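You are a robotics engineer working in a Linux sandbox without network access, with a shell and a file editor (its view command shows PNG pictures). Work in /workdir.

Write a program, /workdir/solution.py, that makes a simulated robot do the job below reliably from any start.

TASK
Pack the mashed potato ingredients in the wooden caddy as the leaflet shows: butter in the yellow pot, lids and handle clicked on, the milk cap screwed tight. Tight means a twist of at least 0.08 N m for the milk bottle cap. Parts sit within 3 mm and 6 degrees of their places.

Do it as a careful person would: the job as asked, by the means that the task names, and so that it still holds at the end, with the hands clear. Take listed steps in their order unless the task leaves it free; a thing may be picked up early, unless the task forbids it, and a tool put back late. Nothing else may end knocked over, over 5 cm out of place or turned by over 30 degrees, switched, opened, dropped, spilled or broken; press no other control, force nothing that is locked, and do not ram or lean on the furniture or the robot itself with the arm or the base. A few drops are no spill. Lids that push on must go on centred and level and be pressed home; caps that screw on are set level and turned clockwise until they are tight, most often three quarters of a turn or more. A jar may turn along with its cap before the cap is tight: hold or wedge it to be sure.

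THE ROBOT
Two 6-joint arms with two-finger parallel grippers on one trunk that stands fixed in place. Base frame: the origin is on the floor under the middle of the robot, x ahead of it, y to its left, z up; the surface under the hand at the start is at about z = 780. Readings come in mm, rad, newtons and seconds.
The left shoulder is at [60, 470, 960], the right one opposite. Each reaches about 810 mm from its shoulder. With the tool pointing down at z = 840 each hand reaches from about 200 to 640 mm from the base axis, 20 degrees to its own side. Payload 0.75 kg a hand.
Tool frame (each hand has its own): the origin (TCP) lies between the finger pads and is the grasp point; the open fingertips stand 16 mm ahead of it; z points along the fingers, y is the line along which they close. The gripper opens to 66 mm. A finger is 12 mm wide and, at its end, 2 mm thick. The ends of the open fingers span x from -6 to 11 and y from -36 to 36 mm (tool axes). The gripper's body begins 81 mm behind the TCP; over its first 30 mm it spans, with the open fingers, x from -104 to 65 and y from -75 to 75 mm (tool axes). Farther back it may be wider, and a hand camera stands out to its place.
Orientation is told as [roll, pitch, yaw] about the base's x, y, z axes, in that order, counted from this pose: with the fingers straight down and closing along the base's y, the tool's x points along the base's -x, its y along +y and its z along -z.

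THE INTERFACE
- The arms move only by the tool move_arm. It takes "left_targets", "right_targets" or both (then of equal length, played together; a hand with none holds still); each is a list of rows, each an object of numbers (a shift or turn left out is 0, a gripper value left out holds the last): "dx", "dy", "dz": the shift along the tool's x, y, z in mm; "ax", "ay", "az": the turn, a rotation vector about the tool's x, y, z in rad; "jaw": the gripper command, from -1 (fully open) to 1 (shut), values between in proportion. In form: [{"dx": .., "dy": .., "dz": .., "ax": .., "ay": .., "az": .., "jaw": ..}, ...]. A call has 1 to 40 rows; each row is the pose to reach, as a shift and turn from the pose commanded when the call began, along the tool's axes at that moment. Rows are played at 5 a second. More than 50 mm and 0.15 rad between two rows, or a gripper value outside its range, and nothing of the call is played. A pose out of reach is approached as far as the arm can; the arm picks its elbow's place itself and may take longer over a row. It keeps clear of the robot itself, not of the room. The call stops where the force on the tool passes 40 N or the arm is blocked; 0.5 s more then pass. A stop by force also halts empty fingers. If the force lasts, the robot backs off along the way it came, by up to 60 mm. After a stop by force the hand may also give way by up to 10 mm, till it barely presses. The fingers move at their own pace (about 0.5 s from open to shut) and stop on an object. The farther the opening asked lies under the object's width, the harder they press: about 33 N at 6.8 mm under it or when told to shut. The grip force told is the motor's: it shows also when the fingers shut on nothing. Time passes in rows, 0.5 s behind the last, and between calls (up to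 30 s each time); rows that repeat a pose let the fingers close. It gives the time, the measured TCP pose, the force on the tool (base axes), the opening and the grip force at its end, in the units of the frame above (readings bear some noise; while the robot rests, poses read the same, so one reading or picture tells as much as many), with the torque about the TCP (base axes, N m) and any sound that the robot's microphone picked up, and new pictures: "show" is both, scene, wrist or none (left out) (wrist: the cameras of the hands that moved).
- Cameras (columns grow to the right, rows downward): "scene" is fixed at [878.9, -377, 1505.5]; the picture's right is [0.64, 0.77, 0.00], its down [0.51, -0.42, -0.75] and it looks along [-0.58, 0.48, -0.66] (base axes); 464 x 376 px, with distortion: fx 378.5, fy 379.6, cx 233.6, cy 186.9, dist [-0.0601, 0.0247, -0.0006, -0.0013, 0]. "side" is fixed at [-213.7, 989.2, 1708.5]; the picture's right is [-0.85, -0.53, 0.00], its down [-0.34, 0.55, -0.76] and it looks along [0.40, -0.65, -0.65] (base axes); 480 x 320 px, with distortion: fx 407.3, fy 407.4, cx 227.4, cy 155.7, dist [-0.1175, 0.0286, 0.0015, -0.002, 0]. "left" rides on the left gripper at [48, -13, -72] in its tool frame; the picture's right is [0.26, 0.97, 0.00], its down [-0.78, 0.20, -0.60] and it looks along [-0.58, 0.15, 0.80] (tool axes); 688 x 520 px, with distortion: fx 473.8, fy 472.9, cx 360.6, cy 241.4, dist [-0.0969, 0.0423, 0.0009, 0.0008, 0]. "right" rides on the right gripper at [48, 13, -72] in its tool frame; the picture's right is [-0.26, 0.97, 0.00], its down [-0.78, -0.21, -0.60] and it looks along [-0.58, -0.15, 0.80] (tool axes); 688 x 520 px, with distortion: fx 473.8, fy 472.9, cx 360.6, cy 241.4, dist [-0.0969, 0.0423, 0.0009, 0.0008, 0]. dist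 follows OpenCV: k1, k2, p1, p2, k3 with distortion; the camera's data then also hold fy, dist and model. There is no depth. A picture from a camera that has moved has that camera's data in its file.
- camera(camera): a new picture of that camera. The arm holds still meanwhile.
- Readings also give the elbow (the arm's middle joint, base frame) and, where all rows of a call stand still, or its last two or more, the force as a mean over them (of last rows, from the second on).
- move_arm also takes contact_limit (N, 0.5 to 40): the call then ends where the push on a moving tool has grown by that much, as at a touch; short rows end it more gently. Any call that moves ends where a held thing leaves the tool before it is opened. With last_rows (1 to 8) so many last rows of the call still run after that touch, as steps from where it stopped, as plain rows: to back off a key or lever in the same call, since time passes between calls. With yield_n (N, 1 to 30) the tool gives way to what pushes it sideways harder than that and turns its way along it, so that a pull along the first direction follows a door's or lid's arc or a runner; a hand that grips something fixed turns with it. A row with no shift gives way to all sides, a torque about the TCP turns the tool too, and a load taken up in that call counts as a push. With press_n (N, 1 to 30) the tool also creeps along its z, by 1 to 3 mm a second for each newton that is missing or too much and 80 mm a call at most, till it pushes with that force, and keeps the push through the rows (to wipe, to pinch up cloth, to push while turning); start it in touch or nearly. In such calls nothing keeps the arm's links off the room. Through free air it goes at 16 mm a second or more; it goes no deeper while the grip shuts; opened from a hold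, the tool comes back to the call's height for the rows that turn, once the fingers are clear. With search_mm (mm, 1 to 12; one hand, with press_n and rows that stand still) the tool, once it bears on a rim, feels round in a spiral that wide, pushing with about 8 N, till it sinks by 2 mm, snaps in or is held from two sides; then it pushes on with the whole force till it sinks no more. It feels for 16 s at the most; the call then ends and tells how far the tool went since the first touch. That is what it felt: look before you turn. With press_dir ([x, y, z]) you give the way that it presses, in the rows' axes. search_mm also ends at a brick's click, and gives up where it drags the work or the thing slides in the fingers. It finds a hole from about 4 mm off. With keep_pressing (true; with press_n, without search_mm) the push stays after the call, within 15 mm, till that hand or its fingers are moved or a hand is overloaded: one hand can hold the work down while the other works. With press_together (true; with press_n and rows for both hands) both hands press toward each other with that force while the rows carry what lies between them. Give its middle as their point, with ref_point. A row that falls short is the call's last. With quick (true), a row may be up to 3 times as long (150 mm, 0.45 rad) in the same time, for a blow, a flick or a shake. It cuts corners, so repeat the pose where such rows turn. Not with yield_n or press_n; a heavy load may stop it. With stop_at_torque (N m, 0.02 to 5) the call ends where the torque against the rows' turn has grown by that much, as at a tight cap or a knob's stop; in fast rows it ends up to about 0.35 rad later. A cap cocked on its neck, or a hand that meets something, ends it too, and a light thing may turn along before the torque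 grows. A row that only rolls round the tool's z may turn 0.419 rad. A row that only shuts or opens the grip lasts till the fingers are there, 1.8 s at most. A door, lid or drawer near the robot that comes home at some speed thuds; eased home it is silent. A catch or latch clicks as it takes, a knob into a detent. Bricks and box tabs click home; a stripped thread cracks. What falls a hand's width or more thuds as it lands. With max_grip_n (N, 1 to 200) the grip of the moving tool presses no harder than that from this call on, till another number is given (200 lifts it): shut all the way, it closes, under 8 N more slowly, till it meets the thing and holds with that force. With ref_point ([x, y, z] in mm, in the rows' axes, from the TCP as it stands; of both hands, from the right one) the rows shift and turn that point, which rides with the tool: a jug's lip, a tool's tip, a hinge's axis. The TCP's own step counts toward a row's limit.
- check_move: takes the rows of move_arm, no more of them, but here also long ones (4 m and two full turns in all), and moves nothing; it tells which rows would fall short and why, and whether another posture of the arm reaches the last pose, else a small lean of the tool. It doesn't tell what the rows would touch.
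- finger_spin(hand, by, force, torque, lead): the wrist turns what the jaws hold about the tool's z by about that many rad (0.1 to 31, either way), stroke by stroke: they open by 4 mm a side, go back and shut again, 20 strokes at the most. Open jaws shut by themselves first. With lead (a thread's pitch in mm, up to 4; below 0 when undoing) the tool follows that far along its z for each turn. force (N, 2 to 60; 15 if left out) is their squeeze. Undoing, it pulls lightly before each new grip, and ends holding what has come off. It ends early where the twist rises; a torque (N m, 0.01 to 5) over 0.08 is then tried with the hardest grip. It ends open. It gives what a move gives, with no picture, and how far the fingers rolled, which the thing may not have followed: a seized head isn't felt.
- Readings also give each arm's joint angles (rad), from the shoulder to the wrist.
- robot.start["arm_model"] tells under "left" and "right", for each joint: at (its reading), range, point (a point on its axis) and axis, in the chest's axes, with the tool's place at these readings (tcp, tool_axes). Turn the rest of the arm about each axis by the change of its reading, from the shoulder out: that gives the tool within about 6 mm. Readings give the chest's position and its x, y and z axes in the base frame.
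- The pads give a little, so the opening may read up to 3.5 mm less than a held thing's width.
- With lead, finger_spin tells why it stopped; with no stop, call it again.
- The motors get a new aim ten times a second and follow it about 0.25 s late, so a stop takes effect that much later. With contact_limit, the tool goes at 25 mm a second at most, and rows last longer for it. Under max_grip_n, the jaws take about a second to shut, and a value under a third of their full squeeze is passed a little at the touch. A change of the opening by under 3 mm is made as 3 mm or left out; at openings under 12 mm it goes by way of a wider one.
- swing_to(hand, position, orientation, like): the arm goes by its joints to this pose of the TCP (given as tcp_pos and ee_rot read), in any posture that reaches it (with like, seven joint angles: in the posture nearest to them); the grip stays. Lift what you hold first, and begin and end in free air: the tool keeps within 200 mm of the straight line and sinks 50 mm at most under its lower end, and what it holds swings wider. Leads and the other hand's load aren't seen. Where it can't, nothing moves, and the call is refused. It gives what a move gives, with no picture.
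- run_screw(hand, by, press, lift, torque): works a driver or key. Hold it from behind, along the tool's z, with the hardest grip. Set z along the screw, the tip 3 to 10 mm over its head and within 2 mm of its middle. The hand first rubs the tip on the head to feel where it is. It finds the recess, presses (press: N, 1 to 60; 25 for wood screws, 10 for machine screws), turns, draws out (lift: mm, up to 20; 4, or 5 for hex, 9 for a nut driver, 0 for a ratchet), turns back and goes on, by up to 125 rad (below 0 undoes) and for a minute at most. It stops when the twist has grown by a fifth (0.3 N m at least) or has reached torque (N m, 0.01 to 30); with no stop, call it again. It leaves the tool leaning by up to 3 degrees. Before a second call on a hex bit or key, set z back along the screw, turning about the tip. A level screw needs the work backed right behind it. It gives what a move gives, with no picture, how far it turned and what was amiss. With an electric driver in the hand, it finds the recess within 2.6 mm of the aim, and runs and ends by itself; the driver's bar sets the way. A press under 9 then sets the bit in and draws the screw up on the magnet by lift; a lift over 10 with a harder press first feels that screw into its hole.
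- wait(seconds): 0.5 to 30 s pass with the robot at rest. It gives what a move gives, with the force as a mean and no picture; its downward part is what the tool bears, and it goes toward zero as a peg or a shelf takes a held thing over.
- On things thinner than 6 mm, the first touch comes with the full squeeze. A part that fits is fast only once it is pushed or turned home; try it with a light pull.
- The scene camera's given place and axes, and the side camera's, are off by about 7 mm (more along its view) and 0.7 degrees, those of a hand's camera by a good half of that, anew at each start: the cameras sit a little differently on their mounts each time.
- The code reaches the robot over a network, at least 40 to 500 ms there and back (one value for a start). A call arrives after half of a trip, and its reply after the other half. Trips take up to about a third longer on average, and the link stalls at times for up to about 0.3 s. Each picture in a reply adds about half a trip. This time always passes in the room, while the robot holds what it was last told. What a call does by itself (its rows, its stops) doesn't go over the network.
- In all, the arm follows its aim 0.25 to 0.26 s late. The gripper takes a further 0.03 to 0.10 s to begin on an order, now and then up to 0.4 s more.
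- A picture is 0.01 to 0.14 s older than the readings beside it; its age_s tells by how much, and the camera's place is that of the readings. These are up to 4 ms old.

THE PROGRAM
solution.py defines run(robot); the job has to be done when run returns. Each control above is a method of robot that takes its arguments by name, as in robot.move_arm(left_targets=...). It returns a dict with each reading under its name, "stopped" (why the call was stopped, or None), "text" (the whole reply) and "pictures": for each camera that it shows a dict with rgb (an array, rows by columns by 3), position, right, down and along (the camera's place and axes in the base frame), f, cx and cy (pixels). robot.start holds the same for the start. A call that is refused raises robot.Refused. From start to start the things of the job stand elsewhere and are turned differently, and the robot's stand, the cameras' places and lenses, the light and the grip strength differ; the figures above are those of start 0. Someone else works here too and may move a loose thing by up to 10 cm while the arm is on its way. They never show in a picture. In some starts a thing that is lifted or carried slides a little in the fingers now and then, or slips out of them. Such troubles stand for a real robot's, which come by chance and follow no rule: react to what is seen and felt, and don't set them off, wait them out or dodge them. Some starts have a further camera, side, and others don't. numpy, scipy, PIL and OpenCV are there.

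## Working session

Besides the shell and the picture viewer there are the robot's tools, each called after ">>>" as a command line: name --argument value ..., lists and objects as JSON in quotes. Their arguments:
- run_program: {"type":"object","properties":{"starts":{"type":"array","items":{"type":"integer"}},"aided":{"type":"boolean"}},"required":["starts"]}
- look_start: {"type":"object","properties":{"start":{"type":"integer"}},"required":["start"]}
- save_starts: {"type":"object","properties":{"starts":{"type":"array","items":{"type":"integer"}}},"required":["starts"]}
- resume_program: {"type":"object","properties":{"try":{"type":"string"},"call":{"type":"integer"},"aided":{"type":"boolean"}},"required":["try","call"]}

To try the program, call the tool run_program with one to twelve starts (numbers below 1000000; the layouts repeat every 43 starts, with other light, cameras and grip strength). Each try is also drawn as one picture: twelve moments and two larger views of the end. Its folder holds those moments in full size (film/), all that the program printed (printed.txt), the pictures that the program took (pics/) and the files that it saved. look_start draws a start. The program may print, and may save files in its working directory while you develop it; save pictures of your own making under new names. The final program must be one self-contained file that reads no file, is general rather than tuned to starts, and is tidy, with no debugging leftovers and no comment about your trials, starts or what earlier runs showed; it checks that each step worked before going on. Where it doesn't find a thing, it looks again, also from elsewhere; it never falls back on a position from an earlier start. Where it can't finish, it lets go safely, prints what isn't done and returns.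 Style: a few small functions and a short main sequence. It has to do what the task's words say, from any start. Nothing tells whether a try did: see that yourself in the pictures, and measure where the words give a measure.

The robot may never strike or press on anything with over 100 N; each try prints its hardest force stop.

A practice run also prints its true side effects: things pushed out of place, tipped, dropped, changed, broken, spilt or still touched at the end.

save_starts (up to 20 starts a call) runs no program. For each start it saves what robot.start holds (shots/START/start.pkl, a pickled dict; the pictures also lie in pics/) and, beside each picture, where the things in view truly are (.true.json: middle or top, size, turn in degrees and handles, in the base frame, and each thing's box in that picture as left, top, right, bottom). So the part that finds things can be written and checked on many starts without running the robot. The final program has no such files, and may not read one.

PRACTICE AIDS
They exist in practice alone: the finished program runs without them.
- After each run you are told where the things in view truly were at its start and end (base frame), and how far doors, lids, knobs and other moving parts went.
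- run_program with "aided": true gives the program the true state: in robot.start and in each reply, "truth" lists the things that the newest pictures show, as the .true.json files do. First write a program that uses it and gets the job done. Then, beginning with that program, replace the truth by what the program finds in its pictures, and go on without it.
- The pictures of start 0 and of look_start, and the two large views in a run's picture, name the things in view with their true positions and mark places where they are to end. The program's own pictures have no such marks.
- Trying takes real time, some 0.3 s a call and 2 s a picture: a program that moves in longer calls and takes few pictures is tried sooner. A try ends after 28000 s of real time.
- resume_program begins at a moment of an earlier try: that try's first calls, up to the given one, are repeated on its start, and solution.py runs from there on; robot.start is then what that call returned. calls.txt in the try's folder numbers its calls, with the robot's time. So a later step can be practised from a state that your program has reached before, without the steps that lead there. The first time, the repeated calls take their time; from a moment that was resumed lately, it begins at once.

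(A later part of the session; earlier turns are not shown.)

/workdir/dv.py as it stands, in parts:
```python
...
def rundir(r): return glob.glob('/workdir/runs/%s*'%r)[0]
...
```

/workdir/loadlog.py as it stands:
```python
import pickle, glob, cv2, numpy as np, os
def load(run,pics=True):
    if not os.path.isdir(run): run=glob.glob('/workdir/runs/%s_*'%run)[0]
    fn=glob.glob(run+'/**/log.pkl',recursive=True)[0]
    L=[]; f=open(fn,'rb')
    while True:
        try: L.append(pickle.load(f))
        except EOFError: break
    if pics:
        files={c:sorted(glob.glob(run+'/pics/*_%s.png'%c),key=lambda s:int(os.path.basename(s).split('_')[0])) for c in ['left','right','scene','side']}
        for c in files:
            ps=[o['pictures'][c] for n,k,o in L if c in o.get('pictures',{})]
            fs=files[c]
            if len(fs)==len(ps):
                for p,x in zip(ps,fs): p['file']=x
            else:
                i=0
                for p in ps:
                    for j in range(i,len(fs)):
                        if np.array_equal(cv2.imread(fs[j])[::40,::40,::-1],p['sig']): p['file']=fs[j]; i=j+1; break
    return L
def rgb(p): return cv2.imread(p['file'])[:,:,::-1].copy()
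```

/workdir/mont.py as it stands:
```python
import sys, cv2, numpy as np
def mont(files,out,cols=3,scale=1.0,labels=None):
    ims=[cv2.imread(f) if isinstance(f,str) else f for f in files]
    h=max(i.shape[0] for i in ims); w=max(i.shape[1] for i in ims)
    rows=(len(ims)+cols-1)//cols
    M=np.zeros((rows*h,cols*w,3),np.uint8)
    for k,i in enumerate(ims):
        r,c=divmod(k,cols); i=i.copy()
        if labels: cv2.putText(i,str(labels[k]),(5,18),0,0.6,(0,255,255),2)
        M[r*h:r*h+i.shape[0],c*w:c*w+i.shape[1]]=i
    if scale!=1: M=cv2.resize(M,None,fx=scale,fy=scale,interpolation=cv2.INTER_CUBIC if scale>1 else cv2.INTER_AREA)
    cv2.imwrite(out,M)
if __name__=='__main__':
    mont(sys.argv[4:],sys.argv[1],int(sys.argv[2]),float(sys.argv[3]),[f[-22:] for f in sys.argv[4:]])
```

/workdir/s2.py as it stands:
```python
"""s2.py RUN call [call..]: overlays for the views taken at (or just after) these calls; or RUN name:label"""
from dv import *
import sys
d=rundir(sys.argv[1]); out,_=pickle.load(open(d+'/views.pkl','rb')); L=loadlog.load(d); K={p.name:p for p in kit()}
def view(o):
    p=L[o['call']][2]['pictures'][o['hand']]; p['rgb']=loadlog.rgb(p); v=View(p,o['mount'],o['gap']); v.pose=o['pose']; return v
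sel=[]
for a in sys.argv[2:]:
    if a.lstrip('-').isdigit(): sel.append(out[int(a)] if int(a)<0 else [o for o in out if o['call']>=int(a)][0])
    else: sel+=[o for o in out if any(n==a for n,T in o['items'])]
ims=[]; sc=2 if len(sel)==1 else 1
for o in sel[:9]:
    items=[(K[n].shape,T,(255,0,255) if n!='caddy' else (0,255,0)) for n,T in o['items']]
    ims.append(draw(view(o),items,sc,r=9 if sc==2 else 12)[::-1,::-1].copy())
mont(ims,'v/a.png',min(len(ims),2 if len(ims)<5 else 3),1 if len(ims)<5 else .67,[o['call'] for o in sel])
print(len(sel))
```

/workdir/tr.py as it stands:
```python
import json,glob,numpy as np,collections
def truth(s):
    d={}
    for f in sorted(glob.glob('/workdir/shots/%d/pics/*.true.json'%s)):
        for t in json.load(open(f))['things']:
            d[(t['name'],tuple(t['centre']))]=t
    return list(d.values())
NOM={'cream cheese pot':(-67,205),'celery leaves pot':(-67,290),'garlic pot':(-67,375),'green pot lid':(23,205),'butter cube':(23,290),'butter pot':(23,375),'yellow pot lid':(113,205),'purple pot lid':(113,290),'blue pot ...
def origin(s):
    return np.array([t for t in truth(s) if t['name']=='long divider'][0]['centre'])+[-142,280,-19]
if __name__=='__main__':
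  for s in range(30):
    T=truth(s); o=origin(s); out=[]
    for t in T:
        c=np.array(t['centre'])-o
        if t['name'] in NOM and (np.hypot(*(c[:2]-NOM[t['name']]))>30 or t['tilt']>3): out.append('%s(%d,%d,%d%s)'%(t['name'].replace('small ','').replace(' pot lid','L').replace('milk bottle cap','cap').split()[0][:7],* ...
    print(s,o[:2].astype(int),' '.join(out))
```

>>> run_program --starts '[3,9,20,16]' --aided true

```text
start 3: the program crashed; ended at 923 s after 331 calls; force stops 1, the hardest at 40 N; side effects: none; picture: runs/039_start3/film.png
truly, at the start (base frame, mm): long divider middle [660.0, -330.0, 811.0], turned -90.0 degrees; short divider middle [615.0, -330.0, 811.0], turned -90.0 degrees; short divider middle [570.0, -330.0, 811.0], turned -90.0 degrees; garlic pot middle [453.0, 325.0, 820.0], turned -90.0 degrees; celery leaves pot middle [453.0, 240.0, 820.0], turned -90.0 degrees; cream cheese pot middle [453.0, 155.0, 820.0], turned -90.0 degrees; butter pot middle [543.0, 325.0, 820.0], turned -90.0 degrees; butter cube middle [543.0, 240.0, 804.0], turned -78.0 degrees; small milk bottle middle [463.0, -245.0, 837.0], turned -90.0 degrees; salt shaker middle [573.0, -522.0, 794.0], turned 178.0 degrees; pepper shaker middle [518.0, -527.0, 811.0], turned 108.0 degrees; purple pot lid middle [633.0, 240.0, 798.0], turned -90.0 degrees; green pot lid middle [543.0, 155.0, 798.0], turned -90.0 degrees; blue pot lid middle [633.0, 325.0, 798.0], turned -90.0 degrees; yellow pot lid middle [633.0, 155.0, 798.0], turned -90.0 degrees; milk bottle cap middle [448.0, -315.0, 799.0], turned -90.0 degrees
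truly, at the end (base frame, mm): long divider middle [520.0, -57.0, 817.0], turned -83.0 degrees; short divider middle [525.0, -93.0, 817.0], turned -173.0 degrees; short divider middle [515.0, -20.0, 817.0], turned -173.0 degrees; garlic pot middle [453.0, 325.0, 820.0], turned -90.0 degrees; celery leaves pot middle [453.0, 240.0, 820.0], turned -90.0 degrees; cream cheese pot middle [453.0, 155.0, 820.0], turned -90.0 degrees; butter pot middle [543.0, 325.0, 820.0], turned -90.0 degrees; butter cube middle [543.0, 240.0, 804.0], turned -78.0 degrees; small milk bottle middle [463.0, -245.0, 837.0], turned -90.0 degrees; salt shaker middle [573.0, -522.0, 794.0], turned 178.0 degrees; pepper shaker middle [518.0, -527.0, 811.0], turned 108.0 degrees; purple pot lid middle [633.0, 240.0, 798.0], turned -90.0 degrees; green pot lid middle [543.0, 155.0, 798.0], turned -90.0 degrees; blue pot lid middle [633.0, 325.0, 798.0], turned -90.0 degrees; yellow pot lid middle [633.0, 155.0, 798.0], turned -90.0 degrees; milk bottle cap middle [448.0, -315.0, 799.0], turned -90.0 degrees
handle q0.46 n175 [1.3 2.1 3.3 0.1 0.2 -1.1]
Trying again: the handle is not where it was, or out of reach
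    track caddy q0.71 n806 [-0.0 0.2 -0.1 0.0 0.0 0.0]
handle right True cost 0.52 tilt 22 t826 call 283
    spot handle q0.45 n176 [1.1 3.0 2.8 0.1 0.2 -1.1]
Trying again: the handle is not where it was, or out of reach
    track caddy q0.71 n807 [0.1 -0.5 -0.2 -0.1 0.0 -0.0]
handle right True cost 0.52 tilt 22 t838 call 289
    spot handle q0.46 n175 [1.1 1.7 3.4 0.0 0.1 -1.2]
Trying again: the handle is not where it was, or out of reach
    track caddy q0.70 n807 [0.0 0.2 -0.1 0.0 -0.0 -0.1]
handle right True cost 0.52 tilt 22 t850 call 295
    spot handle q0.46 n173 [1.3 1.9 3.3 0.2 0.2 -1.1]
Trying again: the handle is not where it was, or out of reach
    track caddy q0.71 n810 [-0.4 -0.0 -0.0 -0.0 0.0 0.1]
handle right True cost 0.52 tilt 22 t862 call 301
    spot handle q0.46 n170 [1.2 1.8 2.8 0.2 0.2 -1.0]
Trying again: the handle is not where it was, or out of reach
    track caddy q0.71 n806 [0.3 0.2 0.1 0.0 -0.0 -0.0]
handle right True cost 0.52 tilt 22 t874 call 307
    spot handle q0.45 n167 [2.7 0.2 1.2 0.1 0.1 -1.2]
Trying again: the handle is not where it was, or out of reach
    track caddy q0.70 n800 [-0.1 0.2 0.1 0.0 0.1 -0.1]
handle right True cost 0.52 tilt 22 t886 call 313
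    spot handle q0.43 n175 [1.2 2.3 2.9 0.2 0.2 -1.1]
Trying again: the handle is not where it was, or out of reach
    track caddy q0.70 n808 [0.4 -0.4 -0.3 -0.0 -0.1 0.0]
handle right True cost 0.52 tilt 22 t898 call 319
    spot handle q0.46 n173 [1.6 2.4 2.6 0.1 0.2 -1.0]
Trying again: the handle is not where it was, or out of reach
    track caddy q0.71 n808 [-0.4 -0.1 0.2 -0.1 0.1 0.1]
handle right True cost 0.53 tilt 22 t910 call 325
    spot handle q0.46 n170 [1.3 2.1 2.9 0.3 0.2 -1.0]
Trying again: the handle is not where it was, or out of reach
    track caddy q0.70 n808 [-0.1 0.3 0.0 0.1 -0.0 -0.1]
wall 1511 waited 1316 cpu 126 MB 373 calls 331
Traceback (most recent call last):
  File "solution.py", line 1977, in run
    pack(bench, part)
    ~~~~^^^^^^^^^^^^^
  File "solution.py", line 1779, in pack
    raise Trouble(f"the {part.name} does not come to sit in its place")
<run_path>.Trouble: the handle does not come to sit in its place

start 9: the program crashed; ended at 957 s after 257 calls; force stops 0; side effects: none; picture: runs/039_start9/film.png
truly, at the start (base frame, mm): long divider middle [660.0, -230.0, 811.0], turned -90.0 degrees; short divider middle [615.0, -230.0, 811.0], turned -90.0 degrees; short divider middle [570.0, -230.0, 811.0], turned -90.0 degrees; garlic pot middle [453.0, 425.0, 820.0], turned -90.0 degrees; celery leaves pot middle [453.0, 340.0, 820.0], turned -90.0 degrees; cream cheese pot middle [453.0, 255.0, 820.0], turned -90.0 degrees; butter pot middle [521.0, 430.0, 820.0], turned -77.0 degrees; butter cube middle [543.0, 340.0, 804.0], turned -78.0 degrees; small milk bottle middle [463.0, -145.0, 837.0], turned -90.0 degrees; salt shaker middle [580.0, -399.0, 811.0], turned 92.0 degrees; pepper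 shaker middle [429.0, -414.0, 811.0], turned -175.0 degrees; purple pot lid middle [633.0, 340.0, 798.0], turned -90.0 degrees; green pot lid middle [543.0, 255.0, 798.0], turned -90.0 degrees; blue pot lid middle [606.0, 475.0, 797.0], turned 127.0 degrees; yellow pot lid middle [633.0, 255.0, 798.0], turned -90.0 degrees; milk bottle cap middle [448.0, -215.0, 799.0], turned -90.0 degrees
truly, at the end (base frame, mm): long divider middle [502.0, 38.0, 817.0], turned -82.0 degrees; short divider middle [610.0, -231.0, 811.0], turned -90.0 degrees; short divider middle [615.0, -81.0, 811.0], turned -131.0 degrees; garlic pot middle [453.0, 425.0, 820.0], turned -90.0 degrees; celery leaves pot middle [452.0, 340.0, 820.0], turned -90.0 degrees; cream cheese pot middle [452.0, 255.0, 820.0], turned -90.0 degrees; butter pot middle [521.0, 429.0, 820.0], turned -78.0 degrees; butter cube middle [542.0, 339.0, 804.0], turned -78.0 degrees; small milk bottle middle [459.0, -145.0, 837.0], turned -90.0 degrees; salt shaker middle [580.0, -399.0, 811.0], turned 92.0 degrees; pepper shaker middle [429.0, -414.0, 811.0], turned -175.0 degrees; purple pot lid middle [632.0, 339.0, 798.0], turned -90.0 degrees; green pot lid middle [542.0, 254.0, 798.0], turned -90.0 degrees; blue pot lid middle [606.0, 475.0, 797.0], turned 126.0 degrees; yellow pot lid middle [632.0, 254.0, 798.0], turned -90.0 degrees; milk bottle cap middle [444.0, -215.0, 799.0], turned -90.0 degrees
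 divider is not where it was, or out of reach
    track caddy q0.77 n619 [0.3 -0.0 0.2 -0.0 -0.1 0.0]
left short divider right True cost 3.50 tilt 40 t798 call 215
    spot left short divider q0.30 n144 [1.3 -0.7 0.4 -0.1 -0.1 -0.2]
Trying again: the left short divider is not where it was, or out of reach
    track caddy q0.78 n618 [-0.0 0.2 -0.3 -0.0 0.0 0.0]
left short divider right True cost 3.50 tilt 40 t820 call 221
    spot left short divider q0.28 n142 [0.9 -1.0 0.5 -0.0 -0.1 0.1]
Trying again: the left short divider is not where it was, or out of reach
    track caddy q0.78 n617 [-0.1 0.1 0.1 0.0 0.0 -0.0]
left short divider right True cost 3.52 tilt 40 t843 call 227
    spot left short divider q0.29 n142 [1.1 -0.5 0.6 -0.1 -0.1 0.0]
Trying again: the left short divider is not where it was, or out of reach
    track caddy q0.77 n617 [0.1 -0.0 -0.0 -0.0 -0.0 -0.0]
left short divider right True cost 3.52 tilt 40 t867 call 233
    spot left short divider q0.29 n140 [1.0 -0.8 0.4 -0.0 -0.1 -0.1]
Trying again: the left short divider is not where it was, or out of reach
    track caddy q0.78 n618 [-0.2 0.0 0.1 -0.0 -0.0 0.1]
left short divider right True cost 3.49 tilt 40 t889 call 239
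    spot left short divider q0.30 n140 [0.9 -0.7 0.4 -0.1 -0.1 0.0]
Trying again: the left short divider is not where it was, or out of reach
    track caddy q0.78 n617 [0.1 -0.3 -0.2 -0.0 0.0 -0.1]
left short divider right True cost 3.50 tilt 40 t913 call 245
    spot left short divider q0.29 n140 [1.1 -0.9 0.4 -0.0 -0.1 -0.2]
Trying again: the left short divider is not where it was, or out of reach
    track caddy q0.78 n621 [0.2 0.3 0.2 0.1 -0.1 0.0]
left short divider right True cost 3.50 tilt 40 t935 call 251
    spot left short divider q0.29 n140 [0.9 -0.8 0.3 -0.1 -0.1 -0.1]
Trying again: the left short divider is not where it was, or out of reach
    track caddy q0.79 n618 [-0.4 -0.3 -0.2 -0.0 0.1 0.0]
wall 1548 waited 1172 cpu 303 MB 370 calls 257
Traceback (most recent call last):
  File "solution.py", line 1977, in run
    pack(bench, part)
    ~~~~^^^^^^^^^^^^^
  File "solution.py", line 1779, in pack
    raise Trouble(f"the {part.name} does not come to sit in its place")
<run_path>.Trouble: the left short divider does not come to sit in its place

start 20: the program ran to its end; ended at 764 s after 246 calls; force stops 0; side effects: none; picture: runs/039_start20/film.png
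truly, at the start (base frame, mm): long divider middle [510.0, -230.0, 811.0], turned -90.0 degrees; short divider middle [465.0, -230.0, 811.0], turned -90.0 degrees; short divider middle [420.0, -230.0, 811.0], turned -90.0 degrees; garlic pot middle [316.0, 518.0, 805.0], turned 180.0 degrees; celery leaves pot middle [303.0, 340.0, 820.0], turned -90.0 degrees; cream cheese pot middle [303.0, 255.0, 820.0], turned -90.0 degrees; butter pot middle [393.0, 425.0, 820.0], turned -90.0 degrees; butter cube middle [538.0, 209.0, 804.0], turned 88.0 degrees; small milk bottle middle [313.0, -145.0, 837.0], turned -90.0 degrees; salt shaker middle [262.0, -401.0, 811.0], turned -152.0 degrees; pepper shaker middle [325.0, -396.0, 811.0], turned 152.0 degrees; purple pot lid middle [483.0, 340.0, 798.0], turned -90.0 degrees; green pot lid middle [393.0, 255.0, 798.0], turned -90.0 degrees; blue pot lid middle [486.0, 465.0, 798.0], turned -26.0 degrees; yellow pot lid middle [483.0, 255.0, 798.0], turned -90.0 degrees; milk bottle cap middle [412.0, -119.0, 799.0], turned -82.0 degrees
truly, at the end (base frame, mm): long divider middle [365.0, 50.0, 817.0], turned 93.0 degrees; short divider middle [367.0, 14.0, 817.0], turned -176.0 degrees; short divider middle [362.0, 87.0, 817.0], turned -176.0 degrees; garlic pot middle [316.0, 518.0, 805.0], turned 180.0 degrees; celery leaves pot middle [303.0, 340.0, 820.0], turned -90.0 degrees; cream cheese pot middle [304.0, 255.0, 820.0], turned -90.0 degrees; butter pot middle [393.0, 425.0, 820.0], turned -90.0 degrees; butter cube middle [539.0, 209.0, 804.0], turned 88.0 degrees; small milk bottle middle [314.0, -145.0, 837.0], turned -90.0 degrees; salt shaker middle [262.0, -401.0, 811.0], turned -152.0 degrees; pepper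 shaker middle [325.0, -396.0, 811.0], turned 152.0 degrees; purple pot lid middle [483.0, 340.0, 798.0], turned -90.0 degrees; green pot lid middle [394.0, 255.0, 798.0], turned -90.0 degrees; blue pot lid middle [486.0, 465.0, 798.0], turned -26.0 degrees; yellow pot lid middle [484.0, 255.0, 798.0], turned -90.0 degrees; milk bottle cap middle [412.0, -131.0, 799.0], turned -83.0 degrees
-0.2 0.4 -0.9]
    track caddy q0.65 n579 [0.8 -1.2 1.7 -0.3 -0.2 -0.2]
   ends [ 2.1 -1.  57.9] [ 2.1  1.1 57.5]
    held right short divider q0.66 n123 [0.7 -0.6 -1.3 -0.2 0.3 0.0]
    held right short divider q0.68 n124 [2.2 -1.5 -1.8 -0.1 0.2 0.3]
    held right short divider q0.57 n132 [1.5 2.6 1.2 -1.9 -2.0 3.1]
    track caddy q0.66 n528 [-1.1 -2.1 -0.0 -0.0 -0.1 0.3]
   ends [-1.7 -1.4 27.3] [-1.7 -0.5 26.2]
    held right short divider q0.67 n110 [-0.2 -0.4 -0.6 -0.5 0.4 0.3]
    held right short divider q0.68 n109 [-0.8 0.2 1.3 -0.5 -1.0 0.1]
    held right short divider q0.61 n112 [-2.1 -1.1 -1.3 -0.3 -0.6 1.9]
    track caddy q0.65 n534 [-2.5 0.3 0.1 0.0 -0.2 0.5]
   ends [-2.6  0.6 15.8] [-2.2  0.4 26.3]
    held right short divider q0.70 n95 [1.1 -0.2 1.5 0.2 -2.1 -0.6]
    held right short divider q0.69 n96 [0.8 0.0 1.7 0.1 -2.1 -0.7]
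    held right short divider q0.60 n101 [-0.6 -1.6 -0.5 0.4 -1.8 1.2]
    track caddy q0.66 n525 [-4.1 1.0 -0.3 -0.1 0.2 -0.4]
   ends [-1.6  0.3 14.8] [-1.6  1.4 16. ]
    held right short divider q0.70 n75 [0.1 0.5 -0.7 -0.2 0.3 0.2]
    held right short divider q0.70 n76 [-0.7 0.9 -0.2 -0.6 0.4 0.1]
    track caddy q0.66 n482 [-1.5 3.0 -0.0 -0.1 0.1 0.6]
   ends [-0.2  0.4 -0.3] [-0.2  0.5 -0.8]
handle left True cost 0.33 tilt 22 t653 call 204
    spot handle q0.77 n169 [-0.1 2.7 1.1 0.1 -0.0 0.1]
    grip [-0.7 0.1 -1.1 0.0 -0.1 -0.1] F [1.0 -2.1 0.4] gap 18.6 
  extra 219
    held handle q0.79 n252 [3.1 -5.5 0.5 -0.7 -0.5 -0.3]
    track caddy q0.77 n801 [1.8 0.6 2.0 0.0 -0.2 0.3]
  extra 221
    held handle q0.79 n257 [1.7 -6.0 1.5 -0.9 -0.5 -0.8]
    track caddy q0.79 n712 [0.4 0.5 -0.1 0.0 -0.1 -0.1]
  extra 223
    held handle q0.77 n275 [1.8 -4.6 1.2 -0.8 -0.4 -0.9]
    track caddy q0.81 n784 [-0.3 -0.2 0.6 0.1 0.1 0.1]
    held handle q0.81 n266 [2.1 -4.2 0.6 -0.6 -0.5 -0.8]
    track caddy q0.79 n798 [-0.1 0.3 -0.6 0.0 0.0 0.0]
   ends [-4.3 -4.9 37.6] [-4.2 -0.7 40.1]
    held handle q0.78 n266 [2.1 -0.9 0.3 -0.3 -0.6 0.2]
    track caddy q0.78 n778 [0.9 -0.6 0.2 0.0 -0.1 -0.2]
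   ends [-0.8  0.9 15.1] [-0.2 -0.1 32.3]
    held handle q0.74 n264 [0.8 -4.0 -0.2 -1.9 -0.2 -0.3]
    track caddy q0.78 n780 [3.9 -1.0 0.1 -0.1 0.0 -0.1]
   ends [-0.9  0.7  7.2] [-0.8  2.7 12.4]
    held handle q0.74 n250 [-0.3 -0.1 0.1 -0.0 0.3 0.1]
    track caddy q0.80 n786 [3.0 0.1 0.1 0.0 -0.1 0.4]
   ends [-0.5  0.5  1.7] [-0.5  0.4  2.2]
    press 8 
    press 14 snap
wall 1367 waited 1177 cpu 125 MB 368 calls 246

start 16: the program ran to its end; ended at 745 s after 210 calls; force stops 0; side effects: none; picture: runs/039_start16/film.png
truly, at the start (base frame, mm): long divider middle [610.0, -330.0, 811.0], turned -90.0 degrees; short divider middle [565.0, -330.0, 811.0], turned -90.0 degrees; short divider middle [520.0, -330.0, 811.0], turned -90.0 degrees; garlic pot middle [390.0, 388.0, 815.0], turned 34.0 degrees; celery leaves pot middle [403.0, 240.0, 820.0], turned -90.0 degrees; cream cheese pot middle [403.0, 155.0, 820.0], turned -90.0 degrees; butter pot middle [493.0, 325.0, 820.0], turned -90.0 degrees; butter cube middle [493.0, 240.0, 804.0], turned -78.0 degrees; small milk bottle middle [413.0, -245.0, 837.0], turned -90.0 degrees; salt shaker middle [476.0, -222.0, 823.0], turned -86.0 degrees; pepper shaker middle [359.0, -490.0, 811.0], turned 8.0 degrees; purple pot lid middle [583.0, 240.0, 798.0], turned -90.0 degrees; green pot lid middle [493.0, 155.0, 798.0], turned -90.0 degrees; blue pot lid middle [582.0, 375.0, 797.0], turned -75.0 degrees; yellow pot lid middle [583.0, 155.0, 798.0], turned -90.0 degrees; milk bottle cap middle [398.0, -315.0, 799.0], turned -90.0 degrees
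truly, at the end (base frame, mm): long divider middle [449.0, -43.0, 817.0], turned -84.0 degrees; short divider middle [453.0, -79.0, 817.0], turned -174.0 degrees; short divider middle [445.0, -5.0, 817.0], turned -174.0 degrees; garlic pot middle [390.0, 389.0, 814.0], turned 34.0 degrees; celery leaves pot middle [403.0, 240.0, 820.0], turned -90.0 degrees; cream cheese pot middle [403.0, 155.0, 820.0], turned -90.0 degrees; butter pot middle [493.0, 325.0, 820.0], turned -90.0 degrees; butter cube middle [493.0, 240.0, 804.0], turned -78.0 degrees; small milk bottle middle [413.0, -245.0, 837.0], turned -90.0 degrees; salt shaker middle [476.0, -222.0, 823.0], turned -86.0 degrees; pepper shaker middle [359.0, -490.0, 811.0], turned 8.0 degrees; purple pot lid middle [583.0, 240.0, 798.0], turned -90.0 degrees; green pot lid middle [493.0, 155.0, 798.0], turned -90.0 degrees; blue pot lid middle [582.0, 376.0, 797.0], turned -75.0 degrees; yellow pot lid middle [583.0, 155.0, 798.0], turned -90.0 degrees; milk bottle cap middle [398.0, -315.0, 799.0], turned -90.0 degrees
2 0.1 0.5 0.7]
    held right short divider q0.68 n77 [-1.9 1.6 2.2 0.6 -0.8 0.2]
    held right short divider q0.70 n78 [-2.9 1.4 1.3 -1.0 0.6 0.6]
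    track caddy q0.69 n484 [-6.7 6.4 -0.1 -0.2 0.1 2.2]
handle right True cost 1.46 tilt 44 t577 call 161
    spot handle q0.69 n163 [-1.1 -3.4 0.4 0.1 -0.1 0.1]
    grip [-0.8 -0.3 0.6 -0.1 -0.2 -0.1] F [0.7 1.5 -0.1] gap 18.6 
  extra 174
    held handle q0.77 n209 [2.4 1.9 -0.1 0.5 -0.7 -0.2]
    track caddy q0.79 n812 [0.3 0.6 0.2 0.3 -0.0 0.1]
  extra 176
    held handle q0.65 n232 [0.6 1.0 -1.5 0.8 -0.1 1.7]
    held handle q0.65 n231 [0.3 1.3 -1.5 0.8 -0.2 1.8]
    held handle q0.57 n225 [1.7 4.1 -1.5 0.8 0.2 4.4]
    track caddy q0.73 n696 [0.3 0.3 -1.1 -0.1 -0.0 0.2]
  extra 178
    held handle q0.62 n225 [-2.8 6.0 -0.8 1.7 0.5 1.5]
    held handle q0.65 n215 [1.4 6.0 -0.5 0.6 -0.2 -0.7]
    held handle q0.65 n224 [-5.1 6.2 -0.4 1.5 0.5 2.2]
    track caddy q0.79 n782 [0.4 -1.6 0.3 -0.1 -0.1 -0.3]
    held handle q0.68 n184 [-3.7 6.5 -0.2 1.7 0.9 2.1]
    held handle q0.63 n179 [5.1 1.3 -0.9 0.5 -0.5 1.0]
    held handle q0.58 n186 [-11.8 6.3 1.5 1.3 2.3 2.2]
    track caddy q0.79 n833 [0.2 0.2 -0.1 -0.1 -0.0 -0.1]
   ends [-7.5  0.7 42.6] [-7.2 -7.6 51.8]
    held handle q0.68 n184 [-2.4 1.5 0.3 0.4 0.3 0.3]
    held handle q0.72 n187 [3.3 0.7 -1.5 -0.8 -0.0 -2.3]
    track caddy q0.79 n828 [-1.5 1.1 -0.4 0.1 0.1 -0.4]
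   ends [ 0.9 -0.7 16.3] [ 1.1  6.  25.8]
    held handle q0.68 n177 [-1.2 2.2 0.7 1.0 0.4 1.0]
    held handle q0.67 n178 [-3.0 2.3 0.2 1.0 1.6 1.4]
    held handle q0.68 n180 [-5.8 2.4 -0.1 1.1 3.3 1.9]
    track caddy q0.79 n811 [-3.8 0.2 0.3 -0.1 -0.1 2.6]
   ends [ 0.5  1.5 10.4] [ 0.6  7.4 11.6]
    held handle q0.72 n191 [-0.8 0.1 0.1 0.1 0.3 0.2]
    track caddy q0.80 n807 [-1.1 0.1 0.1 0.0 0.0 0.5]
   ends [ 0.3 -0.1 27.4] [ 0.4  5.6 29.4]
    held handle q0.70 n190 [0.7 -0.6 -0.5 -0.2 0.1 -0.0]
    track caddy q0.80 n793 [-1.5 0.1 -0.2 0.0 0.0 -0.7]
   ends [ 1.   1.9 14.7] [ 1.4  0.7 29.7]
    held handle q0.64 n180 [0.1 1.5 -0.2 0.7 0.2 0.4]
    held handle q0.66 n180 [-4.1 2.5 -0.7 1.1 2.3 1.1]
    held handle q0.57 n178 [4.9 2.2 -3.2 -0.6 0.8 -2.9]
    track caddy q0.78 n794 [-3.3 1.4 -0.1 -0.0 -0.0 1.2]
   ends [ 0.1 -0.6  8. ] [ 0.2  2.4 13.3]
    held handle q0.73 n167 [-1.5 -0.3 -0.1 -0.1 0.4 -0.3]
    track caddy q0.77 n790 [-2.3 -0.8 0.1 0.0 -0.0 0.6]
   ends [ 0.1 -0.8  1.1] [0.1 1.6 0.5]
    press 8 
    press 14 snap
wall 1253 waited 1097 cpu 94 MB 369 calls 210
```

```bash
cd /workdir; cat > lg.sh <<'EOF'
#!/bin/bash
for d in runs/$1_start${2:-*}; do echo; echo "== $d"; grep -v '^    \(at\|track\|held\|press\|spot\|grip\|seek\|TRUE\|off\|stroke\)' $d/printed.txt | uniq | awk '/^   ends/{gsub(/[\[\]]/," "); printf " (%.0f|%.0f,%.0f|%.0f,%.0f)",$2,$3,$4,$6,$7; next} {printf "\n%s",$0}' | sed 's/ True cost//; s/Trying again:/  !/' | cut -c1-600 | head -${3:-70}; done
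EOF
chmod +x lg.sh; ./lg.sh 039 '*' 12; python3 -c "
from dv import *
L=loadlog.load(rundir('039_start3'),False)
for k in range(1,200):
    o=L[k][2]; dt=o['time']-L[k-1][2]['time']
    if o['wall']>9 or k<8 or o['stopped']: print(k,'%.1f/%.1f'%(o['wall'],dt),len(list(L[k][1].values())[0]),o['stopped'] or '',end=' | ')
"
```

```text
== runs/039_start16

long divider right 0.38 tilt 10 t247 call 65 (1|2,42|3,42) (0|-1,16|-0,28) (1|-0,14|-1,10) (-0|1,-0|0,-0)
left short divider right 0.50 tilt 15 t346 call 94 (-1|-2,55|0,55) (-1|-1,29|-1,27) (-2|0,14|2,26) (-2|-0,14|1,15) (-1|1,-0|1,2)
right short divider right 0.24 tilt 5 t451 call 123 (-0|0,50|1,50) (-2|0,28|1,27) (-3|1,13|2,24) (-3|2,12|2,15) (-2|2,-1|1,0)
handle right 1.46 tilt 44 t577 call 161
  extra 174
  extra 176
  extra 178 (-8|1,43|-8,52) (1|-1,16|6,26) (0|2,10|7,12) (0|-0,27|6,29) (1|2,15|1,30) (0|-1,8|2,13) (0|-1,1|2,0)
wall 1253 waited 1097 cpu 94 MB 369 calls 210

== runs/039_start20

long divider right 0.36 tilt 10 t222 call 63 (1|2,37|1,36) (-2|-1,10|-2,28) (-4|0,6|3,28) (-4|0,-0|2,28) (-7|1,0|-11,29)
  ! the long divider does not go in
long divider right 0.12 tilt 5 t357 call 107 (-7|4,39|2,37) (-2|-2,16|0,28) (-3|-1,10|-4,22) (-1|-1,16|-3,12) (-1|1,0|-2,1)
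left short divider right 1.42 tilt 30 t449 call 139 (-4|-0,50|4,51) (-2|0,30|-0,28) (-2|-0,19|3,24) (-0|2,13|3,13) (0|3,-1|3,-1)
right short divider right 0.23 tilt 5 t552 call 172 (2|-1,58|1,58) (-2|-1,27|-0,26) (-3|1,16|0,26) (-2|0,15|1,16) (-0|0,-0|0,-1)
handle left 0.33 tilt 22 t653 call 204
  extra 219
  extra 221
  extra 223 (-4|-5,38|-1,40) (-1|1,15|-0,32) (-1|1,7|3,12) (-0|0,2|0,2)
wall 1367 waited 1177 cpu 125 MB 368 calls 246

== runs/039_start3

long divider right 2.46 tilt 25 t224 call 64 (4|3,47|2,45) (0|0,12|-0,21) (1|1,18|-0,15) (-0|1,-1|0,-0)
left short divider right 0.94 tilt 25 t312 call 96 (-1|-0,56|2,58) (-2|-0,36|0,36) (-0|0,35|1,34) (-2|-0,34|0,36) (-1|-1,29|-0,29) (-2|1,18|3,28) (-4|2,15|3,26) (-0|2,12|2,9) (-1|1,-1|2,-2)
right short divider right 0.35 tilt 10 t483 call 156 (-4|-2,52|-0,54) (-0|-0,29|-0,27) (-2|0,16|2,28) (-2|2,11|1,18) (-1|1,-0|1,0)
handle right 2.71 tilt 53 t587 call 190
  extra 205
  extra 207
  extra 209 (-5|6,47|-4,51) (-1|-2,16|-3,31) (-1|-3,8|3,6) (-1|-7,2|1,2) (-1|-3,30|-1,31) (3|-4,25|4,29) (-2|-2,19|3,31) (-2|-2,11|3,8) (-2|-2,0|1,2)
  ! the handle does not snap home
handle right 0.52 tilt 22 t789 call 265
  ! the handle is not where it was, or out of reach
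handle right 0.52 tilt 22 t802 call 271

== runs/039_start9

long divider right 6.47 tilt 40 t245 call 64 (2|8,44|8,39) (-4|3,10|-2,28) (-8|2,10|2,27) (-7|1,28|-0,45) (-4|4,12|-1,27) (-5|2,15|2,27) (0|0,16|-0,22) (-1|1,14|-0,15) (-2|0,-1|-1,2)
left short divider left inf False t415 call 116
  ! the left short divider is not where it was, or out of reach
left short divider right False cost 0.25 tilt 5 t455 call 120
left short divider right 4.06 tilt 50 t522 call 137 (-1|0,43|-1,51) (-0|0,27|1,25) (-4|-2,23|2,31) (-8|-3,15|4,32) (-7|-4,42|3,59) (-1|1,33|1,34) (-2|-1,15|2,28) (-0|-0,17|2,19) (-2|-1,10|1,27) (-4|-2,9|0,31) (-8|-6,13|3,35)
  ! the left short divider does not go in
left short divider right 3.51 tilt 40 t750 call 203
  ! the left short divider is not where it was, or out of reach
left short divider right 3.50 tilt 40 t775 call 209
  ! the left short divider is not where it was, or out of reach
left short divider right 3.50 tilt 40 t798 call 215
1 4.0/5.3 22  | 2 4.0/4.7 20  | 3 3.9/5.0 21  | 4 1.7/0.8 1  | 5 2.9/3.6 9  | 6 1.5/0.8 1  | 7 2.8/3.8 3  | 24 24.0/33.6 15  | 46 18.9/25.5 15  | 86 25.0/8.2 38  | 89 26.1/8.3 38  | 92 22.9/8.2 38  | 117 14.7/8.2 38  | 122 15.2/8.3 38  | 127 14.2/8.2 38  | 132 19.1/8.2 38  | 137 22.5/8.3 38  | 142 14.7/8.3 38  | 147 28.6/8.2 38  | 150 22.5/8.2 38  | 152 10.3/3.1 11  | 173 11.0/8.3 38  | 176 13.9/8.2 38  | 180 28.9/8.2 38  | 184 26.2/8.3 38  | 186 11.2/3.1 11  | 
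```

```bash
cd /workdir; sed -n '/^handle right/,/does not snap/p' runs/039_start3/printed.txt | grep -v 'track\|held' | cut -c1-170| head -60; python3 -c "
from dv import *
L=loadlog.load(rundir('039_start3'),False)
for k in range(225,266):
    o=L[k][2]; h=list(L[k][1])[0][:-8]; print(k,h,len(list(L[k][1].values())[0]),o[h+'_tcp_pos'],o[h+'_force'],o[h+'_finger_gap'],o.get('heard') or '',(o['stopped'] or '')[:60])
"
```

```text
handle right True cost 2.71 tilt 53 t587 call 190
    spot handle q0.75 n148 [-1.0 -3.4 -0.1 -0.0 -0.1 0.2]
    grip [0.1 -1.4 -0.9 0.0 -0.0 -0.0] F [1.0 0.1 0.4] gap 18.4 
  extra 205
  extra 207
  extra 209
   ends [-5.1  5.8 47.2] [-4.8 -3.9 51.2]
   ends [-1.1 -1.6 15.6] [-0.6 -3.1 31.4]
   ends [-1.4 -2.6  8. ] [-1.3  3.4  6.2]
   ends [-1.4 -7.   2.2] [-1.2  0.8  1.7]
   ends [-0.8 -3.  29.8] [-0.8 -1.2 31.3]
   ends [ 3.2 -3.8 24.6] [ 3.4  4.3 29.4]
   ends [-1.6 -2.1 18.6] [-1.3  3.  30.6]
   ends [-1.5 -1.5 10.6] [-1.5  3.4  7.5]
   ends [-2.5 -2.5  0.3] [-2.5  1.1  2.1]
    press 8 
    press 14 
    press 19 
    press 20 
    press 26 
    press 31 
Trying again: the handle does not snap home
handle right True cost 0.52 tilt 22 t789 call 265
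    spot handle q0.47 n170 [1.7 1.4 3.0 0.2 0.2 -1.0]
Trying again: the handle is not where it was, or out of reach
handle right True cost 0.52 tilt 22 t802 call 271
    spot handle q0.46 n175 [1.6 2.3 2.3 0.1 0.3 -1.0]
Trying again: the handle is not where it was, or out of reach
handle right True cost 0.52 tilt 22 t814 call 277
    spot handle q0.46 n175 [1.3 2.1 3.3 0.1 0.2 -1.1]
Trying again: the handle is not where it was, or out of reach
handle right True cost 0.52 tilt 22 t826 call 283
    spot handle q0.45 n176 [1.1 3.0 2.8 0.1 0.2 -1.1]
Trying again: the handle is not where it was, or out of reach
handle right True cost 0.52 tilt 22 t838 call 289
    spot handle q0.46 n175 [1.1 1.7 3.4 0.0 0.1 -1.2]
Trying again: the handle is not where it was, or out of reach
handle right True cost 0.52 tilt 22 t850 call 295
    spot handle q0.46 n173 [1.3 1.9 3.3 0.2 0.2 -1.1]
Trying again: the handle is not where it was, or out of reach
handle right True cost 0.52 tilt 22 t862 call 301
    spot handle q0.46 n170 [1.2 1.8 2.8 0.2 0.2 -1.0]
Trying again: the handle is not where it was, or out of reach
handle right True cost 0.52 tilt 22 t874 call 307
    spot handle q0.45 n167 [2.7 0.2 1.2 0.1 0.1 -1.2]
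Trying again: the handle is not where it was, or out of reach
handle right True cost 0.52 tilt 22 t886 call 313
    spot handle q0.43 n175 [1.2 2.3 2.9 0.2 0.2 -1.1]
Trying again: the handle is not where it was, or out of reach
handle right True cost 0.52 tilt 22 t898 call 319
    spot handle q0.46 n173 [1.6 2.4 2.6 0.1 0.2 -1.0]
Trying again: the handle is not where it was, or out of reach
handle right True cost 0.53 tilt 22 t910 call 325
    spot handle q0.46 n170 [1.3 2.1 2.9 0.3 0.2 -1.0]
Trying again: the handle is not where it was, or out of reach
wall 1511 waited 1316 cpu 126 MB 373 calls 331
Traceback (most recent call last):
225 right 6 [519.4, -56.7, 974.4] [0.5, 0.0, -1.7] 18.4  
226 right 4 [516.5, -57.1, 973.0] [-0.3, -0.9, -2.0] 18.4  
227 right 38 [516.0, -59.3, 968.6] [0.9, 3.4, 1.3] 18.4  
228 left 1 [302.9, 42.6, 1031.9] [0.7, 0.3, -1.2] 66.0  
229 right 7 [518.7, -60.6, 969.7] [-0.9, -1.5, -1.9] 18.4  
230 right 4 [517.5, -57.0, 967.6] [1.2, 0.6, -1.0] 18.4  
231 right 4 [518.1, -56.7, 969.0] [2.0, 2.6, -0.8] 18.4  
232 right 38 [516.3, -60.8, 963.8] [-0.3, 1.9, -1.4] 18.4  
233 left 1 [302.9, 42.7, 1031.8] [-0.1, 0.6, -0.2] 66.0  
234 right 8 [520.0, -62.4, 963.2] [0.1, 1.1, -1.4] 18.4  
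235 right 38 [521.7, -53.9, 948.1] [-0.2, 1.0, -2.7] 18.4  
236 left 1 [302.9, 42.7, 1031.8] [-0.5, 0.0, 0.0] 66.0  
237 right 6 [522.1, -54.6, 948.8] [2.2, 2.3, -0.3] 18.4  
238 right 38 [522.4, -56.8, 940.7] [0.6, 2.0, 0.4] 18.4  
239 left 1 [302.9, 42.7, 1031.8] [0.1, 0.0, -0.2] 66.0  
240 left 27 [259.0, 471.8, 1109.5] [-0.6, 0.5, -0.1] 66.0  
241 right 7 [521.0, -57.4, 938.7] [-1.0, 1.6, 12.3] 18.4  
242 right 2 [521.1, -57.4, 938.9] [0.4, 1.4, -1.9] 18.4  
243 right 7 [521.1, -57.8, 938.7] [-0.3, 1.0, 18.7] 18.4  
244 right 3 [521.0, -57.8, 939.2] [3.4, 3.3, 0.0] 18.4  
245 right 7 [521.0, -58.3, 938.9] [-1.2, 1.5, 23.9] 18.4  
246 right 3 [521.1, -58.2, 939.0] [0.5, 2.1, -0.1] 18.4  
247 right 3 [522.4, -59.5, 939.1] [0.7, 1.2, 0.0] 26.4  
248 right 11 [505.5, -74.5, 962.0] [0.0, 0.4, -0.7] 26.4  
249 right 3 [505.6, -74.6, 962.1] [0.6, 1.8, -0.4] 66.0  
250 right 3 [505.4, -74.6, 962.0] [1.2, 1.1, 0.3] 4.4  
251 right 7 [510.3, -60.4, 968.1] [0.4, 0.6, -0.8] 4.4  
252 right 4 [512.3, -58.3, 970.0] [1.7, 2.1, -0.1] 4.4  
253 right 9 [512.0, -59.0, 959.2] [1.8, 1.6, 1.3] 4.4  
254 right 7 [511.4, -58.8, 957.6] [-0.2, 1.3, 24.8] 2.0  
255 right 3 [511.4, -58.8, 958.5] [0.1, -0.3, 1.6] 3.6  
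256 right 7 [511.2, -58.8, 956.9] [-2.5, -0.7, 32.1] 0.8  
257 right 3 [512.1, -59.1, 959.2] [1.4, 1.4, 0.3] 4.4  
258 right 7 [511.0, -59.4, 957.1] [-3.7, -3.8, 37.9] 0.0  
259 right 3 [512.8, -59.2, 958.8] [-0.9, -1.1, 4.5] 3.6  
260 right 7 [512.1, -59.1, 957.4] [-1.2, -0.4, 4.5] 0.0  stopped in row 7 (right hand): the force on the tool passed 
261 right 8 [511.1, -60.6, 976.9] [-2.0, -1.4, 0.2] 0.4  
262 right 3 [511.3, -60.5, 977.4] [-0.6, -0.1, -0.9] 66.0  
263 right 3 [511.1, -60.3, 977.9] [0.7, 0.0, -0.8] 66.0  
264 right 27 [426.2, -130.5, 1010.4] [-1.0, -1.3, -1.1] 66.0  
265 right 1 [426.3, -130.5, 1010.6] [-1.9, -1.3, -1.9] 66.0  
```

```bash
cd /workdir; python3 s2.py 039_start3 205 207 209 211
```

```text
4
```

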